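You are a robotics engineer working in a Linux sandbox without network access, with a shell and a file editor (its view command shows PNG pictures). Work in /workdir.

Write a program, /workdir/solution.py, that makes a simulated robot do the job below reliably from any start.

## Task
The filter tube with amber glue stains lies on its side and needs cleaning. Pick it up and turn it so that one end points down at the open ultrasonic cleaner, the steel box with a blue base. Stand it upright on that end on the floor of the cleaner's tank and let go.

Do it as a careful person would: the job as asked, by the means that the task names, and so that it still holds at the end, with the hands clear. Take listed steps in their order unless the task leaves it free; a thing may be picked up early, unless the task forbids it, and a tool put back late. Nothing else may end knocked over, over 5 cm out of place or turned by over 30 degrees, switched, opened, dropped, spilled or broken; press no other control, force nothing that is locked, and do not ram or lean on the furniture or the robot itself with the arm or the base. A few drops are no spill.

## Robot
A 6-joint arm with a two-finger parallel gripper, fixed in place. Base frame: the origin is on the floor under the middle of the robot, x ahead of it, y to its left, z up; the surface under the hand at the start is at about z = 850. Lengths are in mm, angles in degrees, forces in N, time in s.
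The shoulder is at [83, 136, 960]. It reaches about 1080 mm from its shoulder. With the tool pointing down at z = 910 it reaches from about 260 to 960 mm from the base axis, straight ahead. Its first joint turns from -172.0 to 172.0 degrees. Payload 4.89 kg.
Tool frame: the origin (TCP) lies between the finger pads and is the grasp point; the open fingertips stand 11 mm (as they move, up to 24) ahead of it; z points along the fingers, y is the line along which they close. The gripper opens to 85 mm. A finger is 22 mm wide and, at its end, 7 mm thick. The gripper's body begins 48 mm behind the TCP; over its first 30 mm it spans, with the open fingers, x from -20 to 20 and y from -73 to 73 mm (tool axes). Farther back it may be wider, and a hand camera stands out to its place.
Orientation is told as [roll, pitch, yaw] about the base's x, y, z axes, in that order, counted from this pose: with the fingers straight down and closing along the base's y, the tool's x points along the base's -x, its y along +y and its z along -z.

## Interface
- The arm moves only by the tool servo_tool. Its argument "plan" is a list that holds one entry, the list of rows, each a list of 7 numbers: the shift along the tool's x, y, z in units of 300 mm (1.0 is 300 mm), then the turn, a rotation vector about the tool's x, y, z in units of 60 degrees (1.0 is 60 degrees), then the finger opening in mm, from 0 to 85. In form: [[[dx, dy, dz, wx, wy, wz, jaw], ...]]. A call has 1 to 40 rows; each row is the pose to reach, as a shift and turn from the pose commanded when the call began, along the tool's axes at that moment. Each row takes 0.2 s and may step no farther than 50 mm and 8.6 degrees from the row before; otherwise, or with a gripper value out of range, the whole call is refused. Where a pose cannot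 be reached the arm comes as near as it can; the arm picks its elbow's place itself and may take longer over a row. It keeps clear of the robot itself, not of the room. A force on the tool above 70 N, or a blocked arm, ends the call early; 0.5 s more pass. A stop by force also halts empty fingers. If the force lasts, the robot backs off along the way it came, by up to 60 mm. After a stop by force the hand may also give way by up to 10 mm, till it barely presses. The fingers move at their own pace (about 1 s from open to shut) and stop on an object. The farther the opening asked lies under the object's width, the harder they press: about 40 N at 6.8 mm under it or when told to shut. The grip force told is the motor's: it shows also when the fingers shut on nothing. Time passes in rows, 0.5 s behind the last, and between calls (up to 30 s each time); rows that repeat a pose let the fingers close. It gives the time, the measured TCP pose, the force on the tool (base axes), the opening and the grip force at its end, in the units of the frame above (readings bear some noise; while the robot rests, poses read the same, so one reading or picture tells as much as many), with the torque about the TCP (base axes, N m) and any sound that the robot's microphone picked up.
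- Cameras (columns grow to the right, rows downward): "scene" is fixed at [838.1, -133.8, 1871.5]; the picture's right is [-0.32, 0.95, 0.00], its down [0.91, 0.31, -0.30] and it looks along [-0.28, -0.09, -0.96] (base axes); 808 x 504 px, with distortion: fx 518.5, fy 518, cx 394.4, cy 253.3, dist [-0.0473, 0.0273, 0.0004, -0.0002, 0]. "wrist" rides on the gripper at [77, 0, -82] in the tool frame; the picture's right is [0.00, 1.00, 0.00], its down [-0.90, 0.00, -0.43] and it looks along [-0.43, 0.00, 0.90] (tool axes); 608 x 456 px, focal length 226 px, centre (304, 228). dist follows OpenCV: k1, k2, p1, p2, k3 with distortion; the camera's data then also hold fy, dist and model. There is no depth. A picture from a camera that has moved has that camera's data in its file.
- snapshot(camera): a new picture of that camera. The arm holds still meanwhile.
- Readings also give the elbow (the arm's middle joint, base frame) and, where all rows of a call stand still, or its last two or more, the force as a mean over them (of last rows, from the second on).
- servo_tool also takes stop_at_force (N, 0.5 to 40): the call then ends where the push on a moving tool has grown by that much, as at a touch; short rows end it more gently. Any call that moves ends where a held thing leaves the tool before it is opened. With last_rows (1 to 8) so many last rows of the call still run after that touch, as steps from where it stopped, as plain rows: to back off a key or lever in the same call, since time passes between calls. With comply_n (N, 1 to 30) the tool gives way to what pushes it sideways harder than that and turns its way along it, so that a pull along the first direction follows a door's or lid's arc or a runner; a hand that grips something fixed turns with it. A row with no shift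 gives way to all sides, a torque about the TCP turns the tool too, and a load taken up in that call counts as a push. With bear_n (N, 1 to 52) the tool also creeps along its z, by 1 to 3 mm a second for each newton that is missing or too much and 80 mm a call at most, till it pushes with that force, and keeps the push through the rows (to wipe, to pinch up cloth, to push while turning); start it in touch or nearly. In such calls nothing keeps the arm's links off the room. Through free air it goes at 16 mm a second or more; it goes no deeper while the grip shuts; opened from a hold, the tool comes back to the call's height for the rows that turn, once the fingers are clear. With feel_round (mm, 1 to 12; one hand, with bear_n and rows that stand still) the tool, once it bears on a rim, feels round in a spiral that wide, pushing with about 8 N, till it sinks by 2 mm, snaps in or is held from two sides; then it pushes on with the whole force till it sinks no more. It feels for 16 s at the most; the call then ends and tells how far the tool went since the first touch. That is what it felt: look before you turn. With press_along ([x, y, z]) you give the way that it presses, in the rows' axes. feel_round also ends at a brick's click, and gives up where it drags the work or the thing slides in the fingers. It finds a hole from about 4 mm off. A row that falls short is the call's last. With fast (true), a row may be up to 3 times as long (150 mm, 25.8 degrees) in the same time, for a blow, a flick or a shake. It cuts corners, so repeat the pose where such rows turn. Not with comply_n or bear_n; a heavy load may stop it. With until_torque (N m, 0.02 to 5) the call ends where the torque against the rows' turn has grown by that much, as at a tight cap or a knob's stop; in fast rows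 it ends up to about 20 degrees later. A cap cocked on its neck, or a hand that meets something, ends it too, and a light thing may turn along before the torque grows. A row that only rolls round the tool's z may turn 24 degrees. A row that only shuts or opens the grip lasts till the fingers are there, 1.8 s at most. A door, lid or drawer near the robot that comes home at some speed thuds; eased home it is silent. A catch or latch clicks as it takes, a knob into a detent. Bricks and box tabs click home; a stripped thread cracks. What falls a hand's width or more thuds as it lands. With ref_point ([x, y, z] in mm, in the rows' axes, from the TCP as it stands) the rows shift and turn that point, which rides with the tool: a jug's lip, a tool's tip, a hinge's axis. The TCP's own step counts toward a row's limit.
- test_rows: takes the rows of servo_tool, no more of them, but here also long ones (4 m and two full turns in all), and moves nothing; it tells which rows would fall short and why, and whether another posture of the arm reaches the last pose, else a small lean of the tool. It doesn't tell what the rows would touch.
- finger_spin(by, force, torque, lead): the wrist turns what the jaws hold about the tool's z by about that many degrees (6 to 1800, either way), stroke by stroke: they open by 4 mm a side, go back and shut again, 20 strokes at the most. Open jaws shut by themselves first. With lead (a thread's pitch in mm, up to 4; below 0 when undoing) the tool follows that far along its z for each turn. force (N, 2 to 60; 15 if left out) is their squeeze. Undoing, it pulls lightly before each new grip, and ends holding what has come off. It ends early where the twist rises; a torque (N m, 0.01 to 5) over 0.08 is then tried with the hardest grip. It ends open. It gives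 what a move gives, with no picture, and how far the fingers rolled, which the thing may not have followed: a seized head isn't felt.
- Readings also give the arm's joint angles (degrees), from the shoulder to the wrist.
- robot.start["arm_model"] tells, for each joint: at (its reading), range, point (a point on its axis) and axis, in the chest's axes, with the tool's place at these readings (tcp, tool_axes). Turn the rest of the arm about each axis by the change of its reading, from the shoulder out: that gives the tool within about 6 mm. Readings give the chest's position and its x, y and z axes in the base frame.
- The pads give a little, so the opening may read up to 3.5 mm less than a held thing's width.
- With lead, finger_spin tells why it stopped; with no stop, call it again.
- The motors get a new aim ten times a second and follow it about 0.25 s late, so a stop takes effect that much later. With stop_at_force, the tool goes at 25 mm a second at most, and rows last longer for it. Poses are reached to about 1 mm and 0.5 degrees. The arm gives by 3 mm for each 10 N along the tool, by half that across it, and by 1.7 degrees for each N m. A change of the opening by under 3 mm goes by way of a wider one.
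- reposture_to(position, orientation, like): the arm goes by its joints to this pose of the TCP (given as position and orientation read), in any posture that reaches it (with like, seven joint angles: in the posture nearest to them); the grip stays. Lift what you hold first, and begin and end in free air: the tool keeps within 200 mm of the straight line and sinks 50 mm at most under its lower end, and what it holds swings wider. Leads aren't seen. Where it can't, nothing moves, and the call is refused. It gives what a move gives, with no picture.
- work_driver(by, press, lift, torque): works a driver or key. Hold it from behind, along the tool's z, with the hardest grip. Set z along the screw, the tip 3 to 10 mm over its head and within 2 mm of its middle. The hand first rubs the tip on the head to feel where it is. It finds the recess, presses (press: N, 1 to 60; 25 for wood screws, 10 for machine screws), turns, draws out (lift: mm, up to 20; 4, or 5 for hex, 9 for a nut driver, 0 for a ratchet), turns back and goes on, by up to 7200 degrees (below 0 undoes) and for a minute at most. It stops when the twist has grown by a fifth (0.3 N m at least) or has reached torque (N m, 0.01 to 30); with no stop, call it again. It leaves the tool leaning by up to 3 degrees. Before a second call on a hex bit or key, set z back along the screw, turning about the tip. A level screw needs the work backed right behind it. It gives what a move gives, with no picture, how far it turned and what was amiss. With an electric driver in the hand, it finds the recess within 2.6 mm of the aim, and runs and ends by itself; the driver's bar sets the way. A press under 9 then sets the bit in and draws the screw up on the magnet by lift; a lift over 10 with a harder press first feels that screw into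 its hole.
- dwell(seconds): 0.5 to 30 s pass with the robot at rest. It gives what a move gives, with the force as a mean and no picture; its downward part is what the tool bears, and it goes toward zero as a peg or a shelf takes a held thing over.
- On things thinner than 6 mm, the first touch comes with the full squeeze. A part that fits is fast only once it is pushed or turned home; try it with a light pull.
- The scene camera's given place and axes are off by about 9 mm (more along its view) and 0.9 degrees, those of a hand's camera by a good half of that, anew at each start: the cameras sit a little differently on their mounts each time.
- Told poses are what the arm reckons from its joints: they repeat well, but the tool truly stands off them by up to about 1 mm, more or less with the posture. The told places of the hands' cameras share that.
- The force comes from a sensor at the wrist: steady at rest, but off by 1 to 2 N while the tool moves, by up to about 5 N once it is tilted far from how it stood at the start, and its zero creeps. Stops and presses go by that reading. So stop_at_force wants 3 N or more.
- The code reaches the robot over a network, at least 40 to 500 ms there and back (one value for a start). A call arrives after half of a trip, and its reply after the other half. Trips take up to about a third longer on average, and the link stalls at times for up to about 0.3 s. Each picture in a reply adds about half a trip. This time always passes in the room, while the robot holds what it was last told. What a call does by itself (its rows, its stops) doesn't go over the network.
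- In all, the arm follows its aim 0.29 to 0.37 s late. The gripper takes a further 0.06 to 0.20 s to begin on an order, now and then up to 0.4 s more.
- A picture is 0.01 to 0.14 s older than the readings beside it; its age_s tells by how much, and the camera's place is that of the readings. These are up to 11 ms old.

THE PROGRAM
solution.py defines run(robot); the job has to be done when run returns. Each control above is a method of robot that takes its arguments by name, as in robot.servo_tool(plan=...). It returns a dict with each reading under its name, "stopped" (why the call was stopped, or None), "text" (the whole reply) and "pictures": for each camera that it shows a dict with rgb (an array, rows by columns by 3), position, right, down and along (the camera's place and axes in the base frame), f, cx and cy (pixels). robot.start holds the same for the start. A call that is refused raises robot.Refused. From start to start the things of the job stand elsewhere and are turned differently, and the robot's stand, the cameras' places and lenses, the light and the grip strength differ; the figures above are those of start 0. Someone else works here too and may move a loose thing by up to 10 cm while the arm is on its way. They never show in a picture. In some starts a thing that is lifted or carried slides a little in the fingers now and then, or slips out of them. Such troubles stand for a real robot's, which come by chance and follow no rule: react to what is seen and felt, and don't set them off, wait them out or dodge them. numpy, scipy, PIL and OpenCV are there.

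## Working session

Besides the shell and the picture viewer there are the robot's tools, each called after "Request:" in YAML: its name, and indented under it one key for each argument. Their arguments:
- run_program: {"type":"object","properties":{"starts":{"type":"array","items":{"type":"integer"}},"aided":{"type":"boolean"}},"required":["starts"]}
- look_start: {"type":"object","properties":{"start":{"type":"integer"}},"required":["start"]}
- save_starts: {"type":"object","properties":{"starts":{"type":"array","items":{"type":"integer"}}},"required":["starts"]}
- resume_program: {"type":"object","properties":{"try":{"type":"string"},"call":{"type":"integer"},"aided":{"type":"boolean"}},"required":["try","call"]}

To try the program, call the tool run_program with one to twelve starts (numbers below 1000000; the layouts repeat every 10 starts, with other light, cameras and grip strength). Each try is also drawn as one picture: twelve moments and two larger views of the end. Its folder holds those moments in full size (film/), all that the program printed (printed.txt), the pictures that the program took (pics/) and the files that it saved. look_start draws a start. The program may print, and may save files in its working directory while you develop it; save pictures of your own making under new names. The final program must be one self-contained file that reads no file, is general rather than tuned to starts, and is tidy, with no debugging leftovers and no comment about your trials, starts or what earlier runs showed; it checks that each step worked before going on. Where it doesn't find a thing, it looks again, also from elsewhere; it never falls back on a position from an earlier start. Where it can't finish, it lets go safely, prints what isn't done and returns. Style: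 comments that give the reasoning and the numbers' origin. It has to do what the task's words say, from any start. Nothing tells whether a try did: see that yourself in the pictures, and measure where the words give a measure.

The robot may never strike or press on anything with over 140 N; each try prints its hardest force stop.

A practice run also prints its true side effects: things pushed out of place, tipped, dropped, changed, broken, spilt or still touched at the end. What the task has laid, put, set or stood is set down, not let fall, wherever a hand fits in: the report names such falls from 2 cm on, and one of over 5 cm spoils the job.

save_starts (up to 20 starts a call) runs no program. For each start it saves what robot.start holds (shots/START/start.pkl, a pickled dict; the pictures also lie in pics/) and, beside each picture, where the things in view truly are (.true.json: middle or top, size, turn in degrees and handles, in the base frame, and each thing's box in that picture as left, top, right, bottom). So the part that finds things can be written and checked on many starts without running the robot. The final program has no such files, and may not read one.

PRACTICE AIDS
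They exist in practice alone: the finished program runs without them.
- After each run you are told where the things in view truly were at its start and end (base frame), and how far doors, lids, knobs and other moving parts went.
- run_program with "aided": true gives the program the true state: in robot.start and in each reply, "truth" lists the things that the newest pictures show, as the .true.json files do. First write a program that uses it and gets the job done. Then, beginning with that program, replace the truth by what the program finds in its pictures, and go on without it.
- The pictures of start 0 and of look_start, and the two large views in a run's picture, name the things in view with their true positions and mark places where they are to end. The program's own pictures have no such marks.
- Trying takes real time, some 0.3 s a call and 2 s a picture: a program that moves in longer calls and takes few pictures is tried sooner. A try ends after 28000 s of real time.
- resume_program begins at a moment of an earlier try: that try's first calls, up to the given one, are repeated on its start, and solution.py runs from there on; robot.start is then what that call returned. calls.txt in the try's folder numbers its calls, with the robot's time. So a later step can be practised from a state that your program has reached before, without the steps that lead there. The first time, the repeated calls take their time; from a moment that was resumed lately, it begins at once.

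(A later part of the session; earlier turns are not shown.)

```bash
cd /workdir && cat src/c_find.py
```

```text
# ---------------------------------------------------------------- finding the tube

def spot_tubes(view, z, middle, reach):
    """Places where a lying tube may be: a strip of its size on which amber and bare steel take
    turns, in each third of its length, with no amber beside it. This leaves out the stained
    disc (too wide and short) and things of wood or brass (evenly coloured)."""
    cell = 2.5

    def rate(amber, steel):
        near = np.ones((1, 9))
        mixed = np.minimum(cv2.dilate(amber, near), cv2.dilate(steel, near))
        thirds = [patch(mixed, cell, x, 0, 36, 22) for x in (-37, 0, 37)]
        beside = [patch(amber, cell, 0, y, 110, 10) for y in (-25, 25)]
        beyond = [patch(amber, cell, x, 0, 10, 24) for x in (-72, 72)]
        solid = cv2.erode(amber, np.ones((3, 15)))
        return (sum(thirds) / 6 + np.minimum.reduce(thirds) / 2 - patch(solid, cell, 0, 0, 80, 22)
                - 0.8 * sum(beside) - 0.2 * sum(beyond))

    amber = np.minimum(view.amber / 0.3, 1)
    bright = np.clip((view.shade - np.median(view.shade[view.grey > 50]) + 0.25) / 0.3, 0, 1)
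    images = amber, bright * (1 - amber) * view.free()
    return search_plane(view, images, z, middle, reach, cell, range(0, 180, 10), rate)


def outline(centres, axes, eye, grow):
    """Points on the outline, seen from eye, of each tube grown by so much all round."""
    to_eye = eye - centres
    along = (to_eye * axes).sum(1, keepdims=True)
    across = to_eye - along * axes
    sine = np.minimum(RADIUS / np.linalg.norm(across, axis=1, keepdims=True), 0.9)
    front = unit(across)
    basis = np.stack([axes, np.cross(axes, front), front], 1)
    ones, wall, arc = np.ones_like(along), RADIUS - 0.9 + grow, np.radians(np.linspace(25, 155, 8))
    parts = []
    for sign in (-1, 1):
        parts.append((np.linspace(-50, 50, 24) * ones, sign * wall * np.sqrt(1 - sine ** 2), wall * sine))
        # An end that faces the eye is bounded by its ring's far half, any other by the near half.
        half = np.where(sign * along > HALF, -1, 1)
        parts.append((sign * (HALF + grow) * ones, (wall + 0.5) * np.cos(arc), half * (wall + 0.5) * np.sin(arc)))
    local = np.concatenate([np.stack(np.broadcast_arrays(*part), -1) for part in parts], 1)
    return centres[:, None] + local @ basis


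def fit_tube(views, guess, shift=6.0, turn=6.0, rise=6.0, tip=6.0):
    """Fit the tube's outline to the views: amber inside it, none outside, and a step in
    brightness across it. The spreads tell how far the guess may be off sideways and in heading,
    in height and in tilt. Gives the tube and a score."""
    axes = frame(guess.axis, UP if abs(guess.axis[2]) < 0.99 else level(0))
    layers = [np.dstack([np.minimum(v.amber, 0.5) * 2, v.shade, v.free()]) for v in views]

    def tubes(x):
        return (guess.centre + x[:, :3] @ axes.T,
                unit(guess.axis + np.radians(x[:, 3:]) @ axes[:, :2].T))

    def rate(x):
        total, count = 0.0, 0.0
        for view, image in zip(views, layers):
            px = max(view.pixel_size(guess.centre), 0.6)
            rings = [outline(*tubes(x), view.p, grow) for grow in (-8, -2.5 * px, -px, px, 2.5 * px)]
            deep, inner, near_in, near_out, outer = [np.moveaxis(view.read(image, ring), -1, 0)
                                                     for ring in rings]
            # Each point stands for as much of the outline as the picture shows around it.
            spacing = np.linalg.norm(np.diff(unit(rings[2] - view.p), axis=1), axis=2)
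            spacing = np.minimum(np.roll(spacing, 1, 1), spacing)[:, np.r_[0:63, 62]]
            seen = inner[2] * outer[2] * spacing / spacing.mean(1, keepdims=True)
            colour = deep[0] + inner[0] + near_in[0] - 1.5 * (near_out[0] + outer[0])
            step = np.minimum(np.abs(near_in[1] - near_out[1]), 0.25)
            total += (seen * (colour / 3 + 2 * step)).sum(1)
            count += seen.sum(1)
        return total / np.maximum(count, 30 * len(views))

    x, score = climb(rate, (rise, shift, shift, tip, turn))
    centres, directions = tubes(x[None])
    return Tube(centres[0], directions[0]), score


def is_blotched(view, tube):
    """Whether the side toward the camera shows both glue and bare steel, in both its halves."""
    amber, free = view.read(np.dstack([view.amber, view.free()]), skin(
        tube.centre[None], tube.axis[None], view.p, np.zeros(1)))[0].T
    halves = [part[seen > 0.5] for part, seen in zip(np.array_split(amber, 2), np.array_split(free, 2))]
    return (all(len(part) > 20 and np.mean(part < 0.15) > 0.1 for part in halves)
            and np.mean(np.concatenate(halves) > 0.2) > 0.15)


def off_axis(points, tube):
    """Each point's distance from the tube's axis, taken between its ends."""
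    along = np.clip((points - tube.centre) @ tube.axis, -HALF, HALF)
    return np.linalg.norm(points - tube.centre - along[:, None] * tube.axis, axis=1)


def guess_tubes(view, points, near):
    """Tubes of any tilt that may explain the amber points around a place, from random pairs."""
    amber = view.read(cv2.dilate(view.amber, np.ones((5, 5))), points[None, :32000])[0]
    points = points[:32000][amber > 0.2]
    points = points[np.linalg.norm((points - near)[:, :2], axis=1) < 130]
    # The points lie on the wall: the axis is about 12 mm farther from the camera.
    cores = points + 12 * unit(points - view.p)
    found = []
    for a, b in np.random.default_rng(0).choice(cores, (300, 2)) if len(cores) > 20 else []:
        if 25 < np.linalg.norm(a - b) < 2 * HALF:
            own = cores[off_axis(cores, Tube((a + b) / 2, unit(a - b))) < RADIUS]
            axis = np.linalg.svd(own - own.mean(0), full_matrices=False)[2][0]
            axis *= 1 if axis[2] > 0 else -1
            low, high = np.percentile((own - own.mean(0)) @ axis, (2, 98))
            # Where part of it is hidden, it is the lower end that lies in or under something.
            middle = high - HALF if axis[2] > 0.5 else (low + high) / 2
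            found.append((len(own) * (high - low), own.mean(0) + middle * axis, axis))
    return [Tube(centre, axis) for _, centre, axis in distinct(found)[:3]]


def skin(centres, axes, eye, spins):
    """Points on each tube's wall, from end to end, on the side toward the eye."""
    along, around = np.mgrid[-55:56:2, -60:61:10].reshape(2, -1)
    sideways = unit(np.cross(axes, eye - centres))
    front = np.cross(sideways, axes)
    angle = np.radians(around + spins[:, None])[..., None]
    return (centres[:, None] + along[:, None] * axes[:, None]
            + (RADIUS - 1) * (np.cos(angle) * front[:, None] + np.sin(angle) * sideways[:, None]))


def follow_slide(before, held, now):
    """Where the tube sits in the hand in the view now, given where it sat in the view before.
    The glue's pattern is matched, as it looks the same in any light and before any background.
    Gives the tube in the tool frame and the pattern's correlation."""
    def pattern(view, points):
        image = np.dstack([np.minimum(view.amber, 0.5), view.free() * (view.grey > 25)])
        return np.moveaxis(view.read(image, points @ view.tool.R.T + view.tool.p), -1, 0)

    def tubes(x):
        # Between the pads it can slide in their plane, pivot on them, and spin a little.
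        turn = Rotation.from_rotvec(np.outer(x[:, 2], (0, 1, 0)), degrees=True)
        return turn.apply(held.centre - pads) + pads + x[:, [0, 4, 1]], turn.apply(held.axis)

    def rate(x):
        values, visible = pattern(now, skin(*tubes(x), eye, x[:, 3]))
        weight = visible * known
        share = weight.sum(1, keepdims=True) + 1e-6
        a, b = [v - (weight * v).sum(1, keepdims=True) / share for v in (model, values)]
        alike = (weight * a * b).sum(1) / np.sqrt((weight * a * a).sum(1) * (weight * b * b).sum(1) + 1e-6)
        return alike * np.minimum(share[:, 0] / (0.6 * known.sum() + 1e-6), 1)

    pads = np.array([0.0, 0.0, 13.0])
    eye = (before.p - before.tool.p) @ before.tool.R
    model, known = pattern(before, skin(held.centre[None], held.axis[None], eye, np.zeros(1)))
    x, score = max((climb(rate, np.array([2, 2, 3, 2, 0.3]) * wide, 16) for wide in (1, 5)),
                   key=lambda result: result[1])
    centres, axes = tubes(x[None])
    return Tube(centres[0], axes[0]), score


# ---------------------------------------------------------------- finding the cleaner

Cleaner = namedtuple("Cleaner", "centre yaw")   # middle of its top; the lid is at yaw + 90


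def spot_cleaners(view, middle, reach):
    """Places where the cleaner may be: a frame of its size at its height that is brighter than
    the tank's walls within it and, mostly, than what lies outside it."""
    cell = 4.0

    def rate(shade, free):
        total = 0
        for k, step in enumerate([(1, 0), (0, 1)]):
            rise = np.roll(shade, -1, 1 - k) - np.roll(shade, 1, 1 - k)
            rise = np.clip(rise / 0.25, -1, 1) * (cv2.erode(free, np.ones((3, 3))) > 0.99)
            size = (1, 130) if k == 0 else (145, 1)
            for sign in (-1, 1):
                inner, outer = [sign * patch(rise, cell, *(sign * half[k] * np.array(step)), *size)
                                for half in (FRAME, BOX)]
                total = total + inner / 6 - outer / 12
        return total

    return search_plane(view, (view.shade, view.free()), RIM - BEVEL, middle, reach, cell,
                        range(0, 180, 4), rate)


def fit_cleaner(views, guess, shift=5.0, turn=3.0):
    """Fit the frame's edges to the views. Gives the cleaner and a score."""
    def sides(half, grow):
        run = np.linspace(-1, 1, 20)[:, None] * (np.array(half) - 14)
        return np.vstack([run * np.eye(2)[1 - k] + sign * (half[k] + grow) * np.eye(2)[k]
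                          for k in (0, 1) for sign in (-1, 1)])

    def placed(x, local):
        spot = (local @ (1, 1j)) * np.exp(1j * np.radians(guess.yaw + x[:, 2:])) + x[:, :1] + 1j * x[:, 1:2]
        return middle + np.stack([spot.real, spot.imag, 0 * spot.real], -1)

    def rate(x):
        total, count = 0.0, 0.0
        for view, image in zip(views, layers):
            px = max(view.pixel_size(guess.centre), 1.0)
            for half, onto, weight in ((FRAME, 1, 2), (BOX, -1, 1)):
                for off in (0.8 * px, 2 * px):
                    bright, dark = [view.read(image, placed(x, sides(half, sign * onto * off)))
                                    for sign in (1, -1)]
                    seen = weight * bright[..., 1] * dark[..., 1]
                    total += (seen * np.tanh((bright[..., 0] - dark[..., 0]) / 0.3)).sum(1)
                    count += seen.sum(1)
        return total / np.maximum(count, 160 * len(views))

    middle = np.array([*guess.centre[:2], RIM - BEVEL])
    layers = [np.dstack([view.shade, view.free()]) for view in views]
    x, score = climb(rate, (shift, shift, turn), 10)
    return Cleaner(middle + (x[0], x[1], BEVEL), guess.yaw + x[2]), score


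def cleaner_axes(cleaner):
    return np.column_stack([level(cleaner.yaw), level(cleaner.yaw + 90), UP])


def standing_tube(views, cleaner):
    """The tube that stands in the tank, or None. Its top shows as a bright ring round a dark
    bore, at the same spot of the plane at its height in all views. One that leans has its top
    against a wall, so spots within 6 mm of a wall don't count."""
    reach = np.array(TANK) - RADIUS - 6
    x, y = np.mgrid[-reach[0]:reach[0], -reach[1]:reach[1]].reshape(2, -1)
    tops = cleaner.centre + np.column_stack([x, y, 0 * x + FLOOR + 2 * HALF - RIM]) @ cleaner_axes(cleaner).T
    circle = np.array([level(angle) for angle in range(0, 360, 20)])
    contrast = np.min([np.percentile(view.read(view.shade, tops[:, None] + 12 * circle)
                                     - view.read(view.shade, tops[:, None] + 6 * circle), 20, axis=1)
                       for view in views], axis=0)
    tube, score = fit_tube(views, Tube(tops[contrast.argmax()] - HALF * UP, UP), 0, 0, 0, 0)
    return tube, contrast.max(), score


def turn_to_lid(cleaner, points):
    """The frame looks the same turned by half a turn; the lid's edges above it tell which way
    it stands. Gives None where they don't."""
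    x, y, z = ((points - cleaner.centre) @ cleaner_axes(cleaner)).T
    votes = [np.sum((z > 40) & (abs(x) < BOX[0] + 15) & (abs(sign * y - BOX[1] - 0.22 * z) < 20))
             for sign in (1, -1)]
    if max(votes) < 20 + 3 * min(votes):
        return None
    return Cleaner(cleaner.centre, cleaner.yaw + 180 * (votes[1] > votes[0]))
```

```bash
cd /workdir && cat src/d_arm.py src/e_plan.py
```

```text
# ---------------------------------------------------------------- the arm and the room

class Arm:
    """Kinematics of the six joints, with the lengths taken from the robot's own model. The
    elbow stays up and the wrist stays on the side on which it starts."""

    def __init__(self, start):
        model, used = start["arm_model"], [0, 1, 3, 4, 5, 6]     # the model's third joint is fixed
        points = np.array(model["point"], float)[used] + start["chest position"]
        axes = np.array(model["axis"], float)[used]
        tcp = np.array(model["tcp"], float) + start["chest position"]
        self.limits = np.array(model["range"], float)[used].T
        self.base = np.array([*points[0, :2], points[1, 2]])
        self.upper, self.fore = np.linalg.norm(np.cross(np.diff(points[1:4], axis=0), axes[1]), axis=1)
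        self.offset = (points[4] - points[0]) @ axes[1]
        self.link, self.hand = (points[4] - tcp) @ axes[4], (tcp - points[4]) @ axes[5]

    def posture(self, q):
        """The tool's pose, and points along the middle of the links from the elbow on."""
        ahead, left, a = level(q[0]), level(q[0] + 90), np.radians(q)
        elbow = self.base + self.upper * (ahead * np.sin(a[1]) + UP * np.cos(a[1]))
        first = elbow + self.fore * (ahead * np.sin(a[1] + a[2]) + UP * np.cos(a[1] + a[2]))
        link = ahead * np.cos(a[1] + a[2] - a[3]) - UP * np.sin(a[1] + a[2] - a[3])
        z = left * np.cos(a[4]) + np.cross(left, link) * np.sin(a[4])
        x = -link * np.cos(a[5]) - np.cross(z, link) * np.sin(a[5])
        second = first + self.offset * left
        third = second + self.link * link
        # The wrists' housings stand out 15 to 20 mm behind their joints.
        spine = [(elbow + 7 * left, first + 7 * left, 20), (first - 15 * left, second, 6),
                 (second - 20 * link, third, 5), (third - 20 * z, third + 75 * z, 4),
                 (elbow, elbow + 150 * left, 6)]
        return Pose(third + self.hand * z, frame(z, x)), np.vstack([np.linspace(*s) for s in spine])

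    def joints(self, pose, margin=1.5):
        """The joint angles for a pose, or None if it is out of reach or near a limit."""
        x, z = pose.R[:, 0], pose.R[:, 2]
        wrist = pose.p - self.hand * z - self.base
        if np.hypot(*wrist[:2]) < self.offset + 50:
            return None
        turn = heading(wrist) - np.degrees(np.arcsin(self.offset / np.hypot(*wrist[:2])))
        ahead, left = level(turn), level(turn + 90)
        link = unit(np.cross(z, left))
        out, up = (wrist - self.link * link) @ np.column_stack([ahead, UP])
        cosine = (out ** 2 + up ** 2 - self.upper ** 2 - self.fore ** 2) / (2 * self.upper * self.fore)
        # A straight elbow and a straight wrist are singular: stay 8 margins off them.
        if max(abs(cosine), abs(z @ left)) > np.cos(np.radians(8 * max(margin, 0))):
            return None
        elbow = np.arccos(cosine)
        lift = np.arctan2(out, up) - np.arctan2(self.fore * np.sin(elbow), self.upper + self.fore * cosine)
        q = np.degrees([np.radians(turn), lift, elbow, lift + elbow + np.arctan2(link[2], link @ ahead),
                        np.arccos(z @ left), np.arctan2(-x @ np.cross(z, link), -x @ link)])
        return q if np.all((q > self.limits[0] + margin) & (q < self.limits[1] - margin)) else None


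def box_points(low, high, step=9.0):
    ticks = [np.linspace(a, b, int(np.ceil(abs(b - a) / step)) + 1) for a, b in zip(low, high)]
    points = np.stack(np.meshgrid(*ticks), -1).reshape(-1, 3)
    return points[((points == low) | (points == high)).any(1)]


def tube_points(tube):
    axes = frame(tube.axis, UP if abs(tube.axis[2]) < 0.9 else level(0))
    return np.array([tube.centre + axes @ (RADIUS * level(angle) + along * UP)
                     for angle in range(0, 360, 30) for along in np.linspace(-HALF, HALF, 15)])


@lru_cache
def hand_points(jaw):
    """Points on the fingertips and points on the rest of the hand, in the tool frame. Behind
    the fingers come the gripper's round base, a box on its back and the camera on its stalk."""
    boxes = finger_boxes(jaw)
    tips = [box_points(*box, 5.0) for box in boxes[[0, 1, 4, 5]]]
    rest = [box_points(*box) for box in boxes[[2, 3, 6, 7]]]
    rest.append(np.array([38 * level(a) - z * UP for a in range(0, 360, 15) for z in range(88, 150, 10)]))
    rest += [box_points((-58, -18, -125), (-34, 18, -87)), box_points((37, -7, -128), (68, 7, -103))]
    camera = Rotation.from_euler("y", -25.5, degrees=True).apply(box_points((-14,) * 3, (14,) * 3, 5.0))
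    return np.vstack(tips), np.vstack(rest + [camera + (81, 0, -101)])


class Room:
    """A height map of the bench: everything under a seen point counts as solid. The cleaner's
    bright steel gives few points, so it is drawn in from its sizes."""

    CELL = 2.5
    SPAN = 1250.0       # half the map's side, beyond the arm's reach
    RADII = np.array([0, 2.5, 5, 7.5, 10, 15, 20, 30, 40, 50, 60, 70, 80, 90])
    MAST = box_points((-125, -225, 2000), (-75, -175, 2001), 2.0)   # on the robot's own stand

    def __init__(self, points=np.zeros((0, 3)), cleaner=None):
        ticks = np.arange(-self.SPAN, self.SPAN + 1, self.CELL)
        height = np.full((len(ticks),) * 2, BENCH, np.float32)
        if cleaner is None:
            # Its lid may then stand anywhere but right by the robot.
            height[np.hypot(ticks[:, None], ticks) > 450] = RIM + LID
        else:
            points = np.vstack([points, self.cleaner_points(cleaner)])
        points = np.vstack([points, self.MAST])
        np.maximum.at(height, self.cells(points), points[:, 2])
        # Layer k holds the highest thing within RADII[k] of each place.
        layers = [height]
        for step in np.diff(self.RADII):
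            size = 2 * int(step / self.CELL) + 1
            layers.append(cv2.dilate(layers[-1], cv2.getStructuringElement(
                cv2.MORPH_ELLIPSE if size > 3 or len(layers) % 2 else cv2.MORPH_RECT, (size, size))))
        self.layers = np.dstack(layers)

    @staticmethod
    def cleaner_points(cleaner):
        x, y = np.mgrid[-BOX[0]:BOX[0] + 1, -BOX[1]:BOX[1] + 55].reshape(2, -1)
        z = np.where((abs(x) < TANK[0]) & (abs(y) < TANK[1]), FLOOR - RIM, 0.0)
        # At its steepest, 100 degrees, the lid rises by 5.7 mm for each mm from 6 mm before its hinge.
        z = np.where(y > BOX[1] - 6, np.minimum(8 + 5.7 * (y - BOX[1] + 6), LID + 3), z)
        return cleaner.centre + np.column_stack([x, y, z]) @ cleaner_axes(cleaner).T

    def cells(self, points):
        index = np.clip(points[:, :2] + self.SPAN, 0, 2 * self.SPAN) / self.CELL
        return tuple(np.rint(index).astype(int).T)

    def height(self, points):
        return self.layers[self.cells(points)][:, 0]

    def clearance(self, points):
        """The least distance of the points from anything, up to 90; negative inside something."""
        above = (points[:, 2:] - self.layers[self.cells(points)]).min(0)
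        if above[0] < 0:
            return float(above[0])
        across = (self.RADII + np.r_[0, self.RADII[:-1]]) / 2
        return float(min(np.hypot(across, np.maximum(above, 0)).min(), self.RADII[-1]))


def around_cleaner(points, cleaner):
    """Which points may belong to the cleaner or its lid."""
    x, y, z = ((points - cleaner.centre) @ cleaner_axes(cleaner)).T
    return (abs(x) < BOX[0] + 15) & (y > -BOX[1] - 15) & (y < BOX[1] + np.where(z > 0, 75, 15))


# ---------------------------------------------------------------- planning

JAW = 40.0          # opening to straddle the tube; a wider one would not fit between it and a wall
RELEASE = 52.0      # opening to let go, with 11 mm to each side
BITE = 13.0         # how far a pad's corner reaches past the tube's axis: 1.5 mm off the ground
HOVER = 40.0        # this far over the grasp the fingertips are clear of the tube
OVER = RIM - FLOOR + 27.0   # this far over its place the tube's foot is clear of the rim
LINK = 55.0         # radius of the arm's links, with the 6 mm by which its model may be off

Grasp = namedtuple("Grasp", "pose held final")


def raised(pose, height):
    return Pose(pose.p + height * UP, pose.R)


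class Planner:
    """Finds poses and routes that the arm reaches and that keep clear of the room."""

    def __init__(self, start):
        self.arm = Arm(start)
        tool = reading(start)
        self.camera = (start["pictures"]["wrist"]["position"] - tool.p) @ tool.R
        self.room = Room()

    def gap_at(self, q, body):
        """The clearance of the arm and of the body, which rides on the tool, in this posture."""
        pose, spine = self.arm.posture(q)
        points = body @ pose.R.T + pose.p
        to_forearm = np.linalg.norm(points[::7, None] - spine[:20:2], axis=2).min()
        return min(self.room.clearance(points), self.room.clearance(spine) - LINK, to_forearm - LINK)

    def gap(self, poses, body):
        """The least clearance over these poses; minus infinity if one is out of reach."""
        postures = [self.arm.joints(pose) for pose in poses]
        if any(q is None for q in postures):
            return -np.inf
        return min(self.gap_at(q, body) for q in postures)

    def route(self, start, goal, body):
        """Postures that lead from start to goal: straight in the joints if that is clear, else
        over a raised or a random posture. None if there is no such way."""
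        first, last = self.arm.joints(start, -5), self.arm.joints(goal)
        if first is None or last is None:
            return None
        wanted = min(30, self.gap_at(first, body) - 2, self.gap_at(last, body) - 2)
        random = np.random.default_rng(0)
        ways = [[]] + [[self.arm.joints(raised(pose, height)) for pose in ends]
                       for height in (80, 160, 240) for ends in ([start], [goal], [start, goal])]
        ways += [[first + (last - first) * random.uniform(0.1, 0.9, 6) + random.normal(0, 5 + k / 10, 6)]
                 for k in range(400)]
        for way in ways:
            if any(q is None for q in way):
                continue
            # A posture counts only if it is the one that the arm would take for its own pose.
            found = [self.arm.joints(self.arm.posture(q)[0]) for q in way]
            if any(f is None or abs(f - q).max() > 1 for f, q in zip(found, way)):
                continue
            path = np.vstack([np.linspace(a, b, int(abs(b - a).max() / 1.5) + 2)[1:]
                              for a, b in zip([first] + way, way + [last])])
            if all(self.gap_at(q, body) >= wanted for q in random.permutation(path)):
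                return path
        return None

    def lookout(self, target, height, turn, lean, shifts, body):
        """Poses with the camera about this high over the target, which then shows above the
        fingers, and moved by each of the shifts. The hand's heading is turned from the way
        away from the robot. Where that can't be had, the nearest thing to it that can."""
        outward = heading(target - self.arm.base)
        choices = itertools.product(range(0, 301, 30), (0, 40, -40, 80, 160), (0, 10, 20), (0, 20, -20, 45, -45))
        for back, higher, more, aside in sorted(
                choices, key=lambda c: c[0] + 0.8 * abs(c[1]) + 2 * c[2] + 1.2 * abs(c[3])):
            R = leaning(outward + turn + aside, lean + more)
            # The camera looks 25 degrees behind the fingers; the free part of its picture is
            # centred 17 degrees ahead of that.
            ahead = height * np.tan(np.radians(lean - 8)) * level(outward + turn + aside)
            eye = target + (height + higher) * UP - ahead - back * level(outward)
            poses = [Pose(eye + shift - R @ self.camera, R) for shift in shifts]
            if self.gap(poses, body) >= 25:
                return poses
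        raise Setback("the hand camera can't get a view of the place")

    def place(self, held, cleaner, heads=range(0, 360, 15)):
        """The pose that stands the held tube on the tank's floor with the most room for the
        hand and arm, and that clearance. The tube keeps 18 mm from the walls."""
        body = np.vstack(hand_points(RELEASE))
        best = (-np.inf, -np.inf, None)
        for head in heads:
            R = frame(-UP, level(head)) @ frame(held.axis, UP).T
            for ahead, aside in itertools.product((0, 12, 24, 34), (0, -16, 16)):
                shift = ahead * level(head) + aside * level(head + 90)
                if np.any(abs(shift @ cleaner_axes(cleaner))[:2] > np.array(TANK) - RADIUS - 18):
                    continue
                pose = Pose(cleaner.centre + shift + (FLOOR + HALF - RIM) * UP - R @ held.centre, R)
                if any(self.arm.joints(raised(pose, h), 3) is None for h in (0, OVER)):
                    break
                # The lid is nearest on the way down, so the way counts too.
                gap = self.gap([raised(pose, h) for h in (0, OVER / 2, OVER)], body)
                score = min(gap, 15) - 0.05 * np.linalg.norm(shift) - 0.01 * abs(
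                    self.arm.joints(pose)[4] - 90)
                best = max(best, (score, gap, pose), key=lambda b: b[0])
        return best[2], best[1]

    def grasps(self, tube, angles, offsets):
        """Clear grasps as (score, pose, tube in the tool frame), best first. The fingers make
        one of the angles with the tube, and hold it at one of the offsets behind its middle."""
        tips, rest = hand_points(JAW)
        found = []
        for axis, angle, side in itertools.product((tube.axis, -tube.axis), angles, (1, -1)):
            lying = abs(axis[2]) < 0.98
            # The last joint has a gap in its range. A hand turned by 8 degrees gets past it,
            # and the pads then turn the tube into line as they shut.
            for twist in (0, 4, -4, 8, -8) if lying else range(0, 360, 20):
                lean = 90 - angle + np.degrees(np.arcsin(axis[2]))
                R = leaning(heading(axis) + twist, lean, side)
                along = unit(axis - R[:, 1] * (axis @ R[:, 1]))
                back = unit(along * (along @ R[:, 2]) - R[:, 2])
                corner = finger_tip(2 * RADIUS) * abs(R[:, 2] @ back) + 11 * abs(R[:, 0] @ back)
                for offset in offsets if abs(lean) < 65 else ():
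                    grip = tube.centre - offset * axis
                    pose = Pose(grip + (corner - BITE) * back, R)
                    gap = self.gap([pose, raised(pose, HOVER), raised(pose, 120)], rest)
                    # The map is only good to some mm, so the tips are tried at half their depth;
                    # the rest of the way is felt.
                    tip_gap = self.room.clearance(tips @ R.T + raised(pose, 9).p)
                    if gap > 3 and tip_gap > -2:
                        score = min(gap, 15) + min(tip_gap, 5) + 2 * side - 0.6 * lying * abs(twist)
                        found.append((score - 0.3 * abs(angle - angles[0]) - 0.1 * abs(offset - offsets[0]),
                                      pose, to_tool(Tube(grip + offset * along, along), pose)))
        return sorted(found, key=lambda f: -f[0])

    def final_grasp(self, tube, cleaner):
        """A grasp with which the tube can be stood in the tank, or None. Its top will stand only
        16 mm above the rim, so it is held near that end, by fingers that come from the side."""
        gaps, best = {}, (-np.inf, None)
        for score, pose, held in self.grasps(tube, (58, 54, 62, 66, 48), (42, 46)):
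            if score + 10 <= best[0]:
                break
            kind = tuple(np.round(held.centre))
            if kind not in gaps:
                gaps[kind] = self.place(held, cleaner, cleaner.yaw + np.arange(0, 360, 15))[1]
            if gaps[kind] > 3:
                best = max(best, (score + min(gaps[kind], 10), Grasp(pose, held, True)), key=lambda b: b[0])
        return best[1]

    def any_grasp(self, tube):
        """A grasp that serves to move the tube to a better place, or None."""
        found = self.grasps(tube, (90, 75, 60, 40, 20), (0, 20, 35, 45))
        return Grasp(*found[0][1:], False) if found else None

    def lay_down(self, held, home, cleaner):
        """A pose that lays the held tube on clear ground near where it first lay, such that it
        can be taken up for the tank from there; None if there is none."""
        body = hand_points(JAW)[1]
        spots = [np.array([x, y, 0.0]) for x in range(-160, 161, 20) for y in range(-160, 161, 20)]
        tried = 0
        for spot, turn in sorted(itertools.product(spots, range(-90, 90, 15)),
                                 key=lambda c: np.linalg.norm(c[0]) + 1.5 * abs(c[1])):
            tube = Tube(home.centre + spot, level(heading(home.axis) + turn))
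            # Leave a lane for the fingers on each side.
            lane = np.vstack([tube_points(tube) + y * np.cross(UP, tube.axis) for y in (-20, 0, 20)])
            if self.room.clearance(lane + 6 * UP) < 0:
                continue
            for sign in (1, -1):
                # The closing line stays level, with the fingers above the tube.
                R = frame(sign * tube.axis, -UP) @ frame(held.axis, UP).T
                pose = Pose(tube.centre - R @ held.centre, R)
                if self.gap([pose, raised(pose, 120)], body) > 5:
                    tried += 1
                    if tried > 6 or self.final_grasp(tube, cleaner) is not None:
                        return pose
        return None
```

```bash
cd /workdir && cat src/f_job.py; cat dev/devtail.py; cat dev/build.sh; cat dev/lib.py
```

```text
# ---------------------------------------------------------------- moving

def reading(reply):
    turn = Rotation.from_euler("xyz", reply["orientation"], degrees=True).as_matrix()
    return Pose(np.array(reply["position"], float), turn @ np.diag([-1.0, 1.0, -1.0]))


class Hand:
    """Moves the tool and takes pictures. Rows count from the pose last commanded, kept as aim."""

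    def __init__(self, robot):
        self.robot, self.reply = robot, robot.start
        self.aim, self.jaw = reading(robot.start), 85.0
        self.mount = np.zeros(6)

    @property
    def pose(self):
        return reading(self.reply)

    @property
    def holds(self):
        """The tube reads 28.5 mm; the pads may give by 3.5."""
        return self.jaw == 0 and 23 < self.reply["width"] < 33

    def follow(self, poses, **options):
        """Go through the poses; False if the robot stopped on the way."""
        for first in range(0, len(poses), 40):
            part = poses[first:first + 40]
            rows = [[*((p - self.aim.p) @ self.aim.R / 300).tolist(),
                     *(Rotation.from_matrix(self.aim.R.T @ R).as_rotvec(degrees=True) / 60).tolist(),
                     self.jaw] for p, R in part]
            self.reply = self.robot.servo_tool(plan=[rows], **options)
            short = np.linalg.norm(self.pose.p - part[-1].p) > 12 or turn_between(self.pose.R, part[-1].R) > 4
            if self.reply["stopped"] or short:
                self.aim = self.pose
                return False
            self.aim = part[-1]
        return True

    def line(self, goal, step=25.0, touch=None):
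        """Go straight to the goal, by step mm a row; with touch, only until that force is felt."""
        start = self.aim
        turn = Rotation.from_matrix(start.R.T @ goal.R).as_rotvec()
        rows = int(max(np.linalg.norm(goal.p - start.p) / step, np.degrees(np.linalg.norm(turn)) / 6)) + 1
        poses = [Pose(start.p + t * (goal.p - start.p), start.R @ Rotation.from_rotvec(t * turn).as_matrix())
                 for t in np.linspace(0, 1, rows + 1)[1:]]
        return self.follow(poses, stop_at_force=touch) if touch else self.follow(poses + [goal])

    def grip(self, jaw):
        self.jaw = float(jaw)
        self.follow([self.aim] * 2)

    def look(self, camera="wrist"):
        picture = self.robot.snapshot(camera=camera)["pictures"][camera]
        if camera == "scene":
            return View(picture)
        view = View(picture, self.pose, self.reply["width"])
        view.correct(self.mount)
        return view


# ---------------------------------------------------------------- the job

STEREO = 45.0       # shift between the pictures of a height scan


class Job:
    def __init__(self, robot):
        self.hand, self.planner = Hand(robot), Planner(robot.start)
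        self.calibrated = False
        self.cleaner = None
        self.points = np.zeros((0, 3))      # edges of all things but the tube and the cleaner
        self.home = None                    # where the tube first lay
        self.last_seen = None               # where it was last seen, or should have come to rest
        self.held = None                    # where it sits in the hand, in the tool frame

    # -- getting about

    def body(self):
        points = np.vstack(hand_points(self.hand.jaw if self.held is None else 2 * RADIUS))
        return points if self.held is None else np.vstack([points, tube_points(self.held)])

    def check(self, arrived):
        if self.held is not None and not self.hand.holds:
            self.last_seen, self.held = to_base(self.held, self.hand.pose), None
            raise Setback("the tube slipped out of the fingers")
        if not arrived:
            raise Setback(f"the arm did not get where it should ({self.hand.reply['stopped']})")

    def travel(self, goal):
        path = self.planner.route(self.hand.aim, goal, self.body())
        if path is None:
            raise Setback("there is no clear way for the arm")
        # Keep only as many of the postures as rows of at most 35 mm and 7 degrees need.
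        poses = [self.planner.arm.posture(q)[0] for q in path]
        rows = [self.hand.aim]
        for pose, following in zip(poses, poses[1:]):
            if np.linalg.norm(following.p - rows[-1].p) > 35 or turn_between(following.R, rows[-1].R) > 7:
                rows.append(pose)
        self.check(self.hand.follow(rows[1:] + [goal, goal]))

    def rise(self, height):
        """Go straight up to this height, or as near to it as the arm reaches."""
        start, lift = self.hand.aim, 0.0
        while start.p[2] + lift < height and self.planner.arm.joints(raised(start, lift + 10)) is not None:
            lift += 10
        if lift:
            self.check(self.hand.line(raised(start, lift)))

    def views_of(self, target, height, turn, lean, shifts=(np.zeros(3),)):
        views = []
        for pose in self.planner.lookout(target, height, turn, lean, shifts, self.body()):
            self.travel(pose)
            views.append(self.hand.look())
        return views

    def scan(self, target, height, turn, lean, more=()):
        """Views of the target, and the edge points that the first three of them give."""
        outward = heading(target - self.planner.arm.base)
        shifts = [np.zeros(3), -STEREO * level(outward), STEREO * level(outward + 90), *more]
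        views = self.views_of(target, height, turn, lean, shifts)
        points = edge_points(*views[:3])
        # The robot's own foot and shoulder show in some views.
        return views, points[np.linalg.norm((points - self.planner.arm.base)[:, :2], axis=1) > 250]

    def remember(self, points):
        self.points = np.vstack([self.points, points[~around_cleaner(points, self.cleaner)]])
        self.planner.room = Room(self.points, self.cleaner)

    # -- looking

    def search(self, spot):
        """Yield the places that spot(view, middle, reach) finds: first in the scene camera's
        picture, then with the hand camera from ever farther round. The scene camera looks
        again each time, as the arm may have hidden the thing."""
        arm, bearing = self.planner.arm, heading(self.hand.pose.p - self.planner.arm.base)
        yield from spot(self.hand.look("scene"), arm.base, 1100)
        for turn in (0, -40, 40, -80, 80):
            target = (arm.base + 650 * level(bearing + turn)) * (1, 1, 0) + BENCH * UP
            yield from spot(self.views_of(target, 520, 0, 15)[0], target, 600)
            yield from spot(self.hand.look("scene"), arm.base, 1100)

    def calibrate(self):
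        """Look at one busy part of the bench from four sides, which fixes the camera's mount."""
        base, scene = self.planner.arm.base, self.hand.look("scene")
        spots = spot_tubes(scene, BENCH + RADIUS, base, 1100)[:1] + spot_cleaners(scene, base, 1100)[:1]
        toward = sum(unit(point - base) for _, point, _ in spots)
        target = (base + 560 * level(heading(toward))) * (1, 1, 0) + BENCH * UP
        views = [self.views_of(target, 490, turn, lean)[0]
                 for turn, lean in ((-160, 10), (-80, 30), (0, 30), (80, 30))]
        self.hand.mount, self.calibrated = calibrate(views), True

    def find_cleaner(self):
        def spot(view, middle, reach):
            # Other things' edges reach a score of 0.5, the cleaner's 0.6 to 1.
            return [find for find in spot_cleaners(view, middle, reach)[:2] if find[0] > 0.55]

        for _, point, _ in self.search(spot):
            views, points = self.scan(point, 320, 0, 15)
            _, point, yaw = spot_cleaners(views[0], point, 250)[0]
            cleaner, score = fit_cleaner(views, Cleaner(point, yaw))
            self.cleaner = turn_to_lid(cleaner, points) if score > 0.35 else None
            if self.cleaner is not None:
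                self.points = np.zeros((0, 3))
                self.remember(points)
                return
        raise Setback("the cleaner was not found")

    def study(self, guess):
        """The tube's pose from close views of a place, or None if it is not there."""
        views, points = self.scan(guess.centre, 450, 80, 12)
        self.remember(points)
        score, point, head = spot_tubes(views[0], guess.centre[2], guess.centre, 200)[0]
        if score > 0.5:
            guess = Tube(point, level(head))
        # Views from both sides of the tube give its height and its tilt.
        side = 100 * level(heading(guess.axis) + 90)
        views, points = self.scan(guess.centre, 250, 0, 20, (side, -side))
        fits = [fit_tube(views, fit_tube(views, g, 8, 8, 10, 10)[0], 2, 2, 3, 3)
                for g in [guess] + guess_tubes(views[0], points, guess.centre)]
        fits = [(tube, score) for tube, score in fits if score > 0.4 and is_blotched(views[0], tube)]
        if not fits:
            return None
        tube = max(fits, key=lambda fit: fit[1])[0]
        if abs(tube.axis[2]) < 0.06:    # within the fit's error of lying flat
            tube = fit_tube(views, Tube(tube.centre, level(heading(tube.axis))), 1, 1, 2, 0)[0]
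        # The close scan replaces the low points near the tube: it may have lain there before.
        stale = np.linalg.norm((self.points - tube.centre)[:, :2], axis=1) < 170
        self.points = self.points[~(stale & (self.points[:, 2] < BENCH + 42))]
        self.points = self.points[off_axis(self.points, tube) > RADIUS + 10]
        self.remember(points[off_axis(points, tube) > RADIUS + 5])
        return tube

    def find_tube(self):
        def spot(view, middle, reach):
            # The stained disc reaches a score of 0.45, the tube 0.6 to 0.8.
            found = spot_tubes(view, BENCH + RADIUS, middle, reach)
            guesses = [Tube(point, level(head)) for score, point, head in found if score > 0.5]
            if self.last_seen is not None and not guesses:
                guesses, self.last_seen = [self.last_seen], None
            return guesses

        for guess in self.search(spot):
            tube = self.study(guess)
            if tube is not None:
                return tube
        raise Setback("the tube was not found")

    def stands(self, tube):
        inside = abs((tube.centre - self.cleaner.centre) @ cleaner_axes(self.cleaner))[:2] < TANK
        # A free tube can't rest at a few degrees: it stands, or else leans by more than 10.
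        return inside.all() and skew(tube.axis, UP) < 7 and abs(tube.centre[2] - FLOOR - HALF) < 8

    # -- handling

    def confirm(self, tube, slack):
        """Look whether the tube is still where it was, and give its pose and the view."""
        view = self.hand.look()
        seen, score = fit_tube([view], tube, slack / 2, slack / 2, 0, 0)
        if score < 0.4 or np.linalg.norm(seen.centre - tube.centre) > slack or skew(seen.axis, tube.axis) > slack:
            raise Setback("the tube is not where it was")
        return seen, view

    def free_side(self, tube, pose):
        """Which way along the closing line leads away from a wall beside the tube: 1, -1 or 0."""
        ahead, across = np.cross(pose.R[:, 1], UP), pose.R[:, 1]
        beside = [[pose.p + x * ahead + side * y * across for x in range(-40, 41, 2)] for side in (1, -1)
                  for y in np.arange(19, 34, 1.5)]
        heights = self.planner.room.height(np.reshape(beside, (-1, 3))).reshape(2, 10, -1)
        walls = np.median(heights.max(1), axis=1) - (tube.centre[2] - RADIUS)
        return int(walls[1] > 4) - int(walls[0] > 4)

    def pick(self, tube, grasp):
        """Take the tube and lift it off. Gives a view of it in the hand."""
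        hand = self.hand
        self.travel(raised(grasp.pose, 120))
        hand.grip(JAW)
        self.check(hand.line(raised(grasp.pose, HOVER), 5, touch=8))
        seen, _ = self.confirm(tube, 6)
        grip = grasp.pose.p - tube.centre
        pose = Pose(grasp.pose.p + seen.centre - tube.centre
                    + (grip @ tube.axis) * (seen.axis - tube.axis), grasp.pose.R)

        # Beside a wall only the pad fits in, not its thicker backing. So go half way down,
        # roll the tube 11 mm off the wall, and only then go on to the full depth.
        away = self.free_side(seen, pose) * pose.R[:, 1]
        self.check(hand.line(Pose(pose.p + 2.5 * away + HOVER * UP, pose.R)))
        hand.line(Pose(pose.p + 2.5 * away + 9 * UP, pose.R), 3, touch=5)
        if hand.pose.p[2] > pose.p[2] + BITE + 4:
            raise Setback("the fingers met something on their way down")
        if away.any():
            hand.line(Pose(hand.aim.p + 8.5 * away + UP, pose.R), 3, touch=6)
        if not hand.line(Pose(hand.aim.p * (1, 1, 0) + pose.p[2] * UP, pose.R), 1.5, touch=4):
            hand.line(raised(hand.aim, 1.5))
        if hand.pose.p[2] > pose.p[2] + BITE - 4:
            raise Setback("the fingers did not get past the tube's middle")
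        seen, _ = self.confirm(seen, 16)

        hand.grip(0)
        if not hand.holds:
            raise Setback("the fingers did not shut on the tube")
        # Shutting has centred the tube and turned it into line, but has left its height and tilt.
        held = to_tool(seen, hand.pose)
        seen, view = self.confirm(to_base(Tube(held.centre * (1, 0, 1), unit(held.axis * (1, 0, 1))), hand.pose), 8)
        held = to_tool(seen, hand.pose)
        self.held = Tube(held.centre, held.axis * np.sign(held.axis @ grasp.held.axis))
        self.check(hand.line(raised(hand.aim, HOVER), 8))
        return view

    def let_go(self, jaw, lift):
        """Open the fingers and draw them straight up, off the tube."""
        self.last_seen, self.held = to_base(self.held, self.hand.pose), None
        self.hand.grip(jaw)
        self.check(self.hand.line(raised(self.hand.aim, 45), 5, touch=8))
        self.check(self.hand.line(raised(self.hand.aim, lift - 45)))

    def feel_down(self, pose, above, below):
        """Lower the held tube toward the pose; whether it touched within these bounds of it."""
        free = self.hand.line(raised(pose, above), 5, touch=6)
        self.check(True)
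        touched = free and not self.hand.line(raised(pose, -below), 1.5, touch=4)
        self.check(True)
        return touched

    def track(self, gripped):
        """Look how the tube sits in the hand now. Gives the view."""
        view = self.hand.look()
        held, alike = follow_slide(*gripped, view)
        if alike < 0.7:     # a true match gives 0.9 and more
            raise Setback("the tube's pose in the hand is not clear")
        self.held = held
        return view

    def stand(self, gripped):
        """Carry the tube over the tank, turned upright, set it on the floor and let go."""
        self.rise(RIM + 60)
        self.track(gripped)
        heads = self.cleaner.yaw + np.arange(0, 360, 15)
        for _ in range(6):
            pose, gap = self.planner.place(self.held, self.cleaner, heads)
            if gap < 2:
                raise Setback("the hand would not clear the cleaner with the tube held like this")
            heads = heading(pose.R[:, 2]) + np.array([0, -8, 8])
            self.travel(raised(pose, OVER))
            view = self.track(gripped)
            seen, score = fit_cleaner([view], self.cleaner, 2, 1)
            if score < 0.25 or np.linalg.norm(seen.centre - self.cleaner.centre) > 12:
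                self.cleaner = None
                raise Setback("the cleaner is not where it was")
            tube = to_base(self.held, pose)
            # It would topple from 14 degrees on (its width over its length).
            if skew(tube.axis, UP) < 3 and abs(tube.centre[2] - FLOOR - HALF) < 4:
                if self.feel_down(pose, 12, 10):
                    return self.let_go(RELEASE, OVER)
                self.check(self.hand.line(raised(pose, OVER), 10))
                self.track(gripped)
        raise Setback("the tube did not come down on the tank's floor")

    def lay_down(self):
        """Lay the held tube down where it can be taken anew."""
        self.rise(RIM + 60)
        pose = self.planner.lay_down(self.held, self.home, self.cleaner)
        if pose is None:
            raise Setback("there is no clear place to lay the tube down")
        self.travel(raised(pose, 120))
        self.check(self.hand.line(raised(pose, 60)))
        self.feel_down(pose, 12, 10)
        self.let_go(JAW, 120)

    def verify(self):
        """Look from two sides whether the tube stands where it was let go."""
        tube = self.last_seen
        self.planner.room = Room(np.vstack([self.points, tube_points(tube)]), self.cleaner)
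        side = 80 * level(self.cleaner.yaw)
        front = -40 * level(self.cleaner.yaw + 90)
        views = self.views_of(tube.centre, 290, 0, 15, (front + side, front - side))
        seen, score = fit_tube(views, Tube(tube.centre, UP), 3, 2, 3, 2)
        if score < 0.3 or not self.stands(seen):
            raise Setback("the tube did not stay upright")

    def attempt(self):
        """One go at the job from whatever state things are in; True when it is done."""
        if self.held is not None:
            self.lay_down()
        if self.hand.jaw < JAW:
            self.hand.grip(JAW)
        self.rise(RIM + 60 if self.cleaner else SKY)
        self.hand.grip(85)
        if not self.calibrated:
            self.calibrate()
        if self.cleaner is None:
            self.planner.room = Room(np.zeros((0, 3)), None, RIM + LID)
            self.find_cleaner()
        tube = self.last_seen = self.find_tube()
        if self.stands(tube):
            return True
        self.home = self.home or tube
        grasp = self.planner.final_grasp(tube, self.cleaner) or self.planner.any_grasp(tube)
        if grasp is None:
            raise Setback("the fingers can't get at the tube where it lies")
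        view = self.pick(tube, grasp)
        if not grasp.final:
            self.lay_down()
            return False
        self.stand((view, self.held))
        self.verify()
        return True


def run(robot):
    job = Job(robot)
    for _ in range(9):
        try:
            if job.attempt():
                print("Done: the tube stands upright on the floor of the cleaner's tank.")
                return
        except Setback as setback:
            print(f"Setback: {setback}.")
    print("Not done: the tube does not stand in the cleaner's tank.")


# ======== dev only
import pickle as _pk, time as _t, traceback as _tb, builtins as _b
_LOG=[]
def _f(x):
    if isinstance(x,Pose): return 'P%s h%.0f l%.0f s%d'%(x.p.round(1),heading(x.R[:,2]),skew(x.R[:,2],UP),np.sign(x.R[2,0]))
    if isinstance(x,Tube): return 'T%s h%.1f e%.1f'%(x.centre.round(1),heading(x.axis),np.degrees(np.arcsin(np.clip(x.axis[2],-1,1))))
    if isinstance(x,Cleaner): return 'C%s %.1f'%(x.centre.round(1),x.yaw)
    if isinstance(x,(tuple,list)): return '('+', '.join(_f(y) for y in x[:4])+')'
    if isinstance(x,np.ndarray): return str(x.round(2)) if x.size<8 else 'arr%s'%(x.shape,)
    if isinstance(x,(float,np.floating)): return '%.2f'%x
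    if isinstance(x,View): return 'view'
    return str(x)
def _wrap(ns,name):
    f=ns[name] if isinstance(ns,dict) else getattr(ns,name)
    def g(*a,**k):
        t=_t.process_time(); r=f(*a,**k); _LOG.append('  %s -> %s [%.1fs]'%(name,_f(r),_t.process_time()-t)); return r
    if isinstance(ns,dict): ns[name]=g
    else: setattr(ns,name,g)
for _n in 'calibrate spot_tubes spot_cleaners fit_tube fit_cleaner follow_slide turn_to_lid is_blotched guess_tubes edge_points'.split(): _wrap(globals(),_n)
for _n in 'final_grasp any_grasp lay_down place route'.split(): _wrap(Planner,_n)
for _n in 'study free_side feel_down'.split(): _wrap(Job,_n)
class _Rec:
    def __init__(s,r): s.r=r; s.start=r.start; s.Refused=r.Refused; s.calls=[('start',{},dict(r.start))]
    def __getattr__(s,n):
        def g(**k):
            try: l=getattr(s.r,n)(**k)
            except s.Refused as e: _LOG.append('REFUSED %s'%e); raise
            s.calls.append((n,k,dict(l)))
            if n=='snapshot':
                t=[x for x in l.get('truth') or [] if x['name']=='used filter screen']
                _LOG.append('%d snap %s %s'%(len(s.calls)-1,k['camera'],(t[0]['centre'],t[0]['yaw'],t[0]['tilt']) if t else ''))
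            else:
                extra=[x for x in l['text'].split('\n') if not x.startswith(('clock','position','orient','ft_f','torque','width','grip_f','joint','elbow','chest','truth'))]
                _LOG.append('%d t%.1f n%d %s F%s T%s w%s q%s %s'%(len(s.calls)-1,l['clock'],len(k.get('plan',[[]])[0]),l['position'],l['ft_force'],l['torque'],l['width'],[int(q) for i,q in enumerate(l['joint angles']) if i!=2],' '.join(extra)[:160]))
            return l
        return g
def print(*a):
    _LOG.append('PRINT '+' '.join(map(str,a))); _b.print(*a)
_run=run
def run(robot):
    r=_Rec(robot)
    try: _run(r)
    except Exception:
        _LOG.append(_tb.format_exc()); _b.print(_tb.format_exc()[-600:])
    finally:
        if not globals().get('_REPLAY'):
            open('log.txt','w').write('\n'.join(_LOG)); _pk.dump(r.calls,open('calls.pkl','wb'))
#!/bin/sh
# build.sh [dev|final] [extra]
cd /workdir
if [ "$1" = final ]; then cat src/*.py > solution.py; else cat src/*.py dev/devtail.py $2 > solution.py; fi
python -c "import ast;ast.parse(open('solution.py').read())"; wc -l solution.py
import glob,os,pickle,time,sys
exec(''.join(open(f).read() for f in sorted(glob.glob('/workdir/src/*.py'))))
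from viz import show
np.set_printoptions(precision=2,suppress=True,linewidth=170)
RUNS=['006_start%d'%i for i in (3,4,5,6,8,9,12)]+['005_start0','005_start1','005_start2']
def tr(s,n='used filter screen'):
    for x in s['truth'] or []:
        if x['name']==n: return x
def pose_of(r):
    return Pose(np.array(r['position'],float), Rotation.from_euler('xyz',r['orientation'],degrees=True).as_matrix()@np.diag([-1.,1,-1]))
def get(d,recal=False):
    S=pickle.load(open(f'/workdir/runs/{d}/shots.pkl','rb')); W={}
    for s in S:
        k=s['cam'][0]+':'+s['tag']
        while k in W: k+='+'
        W[k]=s
        s['v']=View(s['pic'],pose_of(s['last']),s['last']['width']) if k[0]=='w' else View(s['pic'])
    fn=f'/tmp/cal2_{d}.npy'
    if recal or not os.path.exists(fn):
        np.save(fn,calibrate([W[k]['v'] for k in W if k[0]=='w' and k[2:] in('start','c0','c1','s0','s1','s2','v4','s0v','s1u','s2u','v1','v2','v3','v3b')]))
    x=np.load(fn)
    for k,s in W.items():
        if k[0]=='w': s['v'].correct(x)
    return W,x
def true_tube(s):
    t=tr(s); return Tube(np.array(t['centre']),level(t['yaw']-90) if t['tilt']>45 else UP)
def shot(i):
    import json
    s=pickle.load(open(f'/workdir/shots/{i}/start.pkl','rb')); T={}
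    for f in glob.glob(f'/workdir/shots/{i}/**/*.true.json',recursive=True):
        j=json.load(open(f))
        for x in (j if isinstance(j,list) else j.get('things',j)): T[x['name']]=x
    return s,T
def picview(d,name,jaw=85,mount=None):
    import json
    j=json.load(open(f'/workdir/runs/{d}/pics/{name}.json')); j['rgb']=cv2.imread(f'/workdir/runs/{d}/pics/{name}.png')[...,::-1]
    if 'scene' in name: return View(j)
    s=pickle.load(open('/workdir/shots/0/start.pkl','rb')); v0=View(s['pictures']['wrist']); t0=pose_of(s); v=View(j)
    R=v.R@v0.R.T@t0.R; v=View(j,Pose(v.p-R@((v0.p-t0.p)@t0.R),R),jaw)
    if mount is not None: v.correct(mount)
    return v
def draw(v,tubes,zoom=1,box=None):
    im=cv2.resize(v.rgb,None,fx=zoom,fy=zoom,interpolation=cv2.INTER_CUBIC)
    for t,c in zip(tubes,[(255,0,255),(0,255,0),(0,255,255),(255,0,0)]*3):
        for p in v.pixels(outline(t.centre[None],t.axis[None],v.p,0))[0]: cv2.circle(im,tuple(((p+.5)*zoom).astype(int).tolist()),1,c,-1)
    if box:
        x,y=(v.pixels(tubes[0].centre)*zoom).astype(int); im=cv2.getRectSubPix(im,(box,box),(float(x),float(y)))
    return im
```

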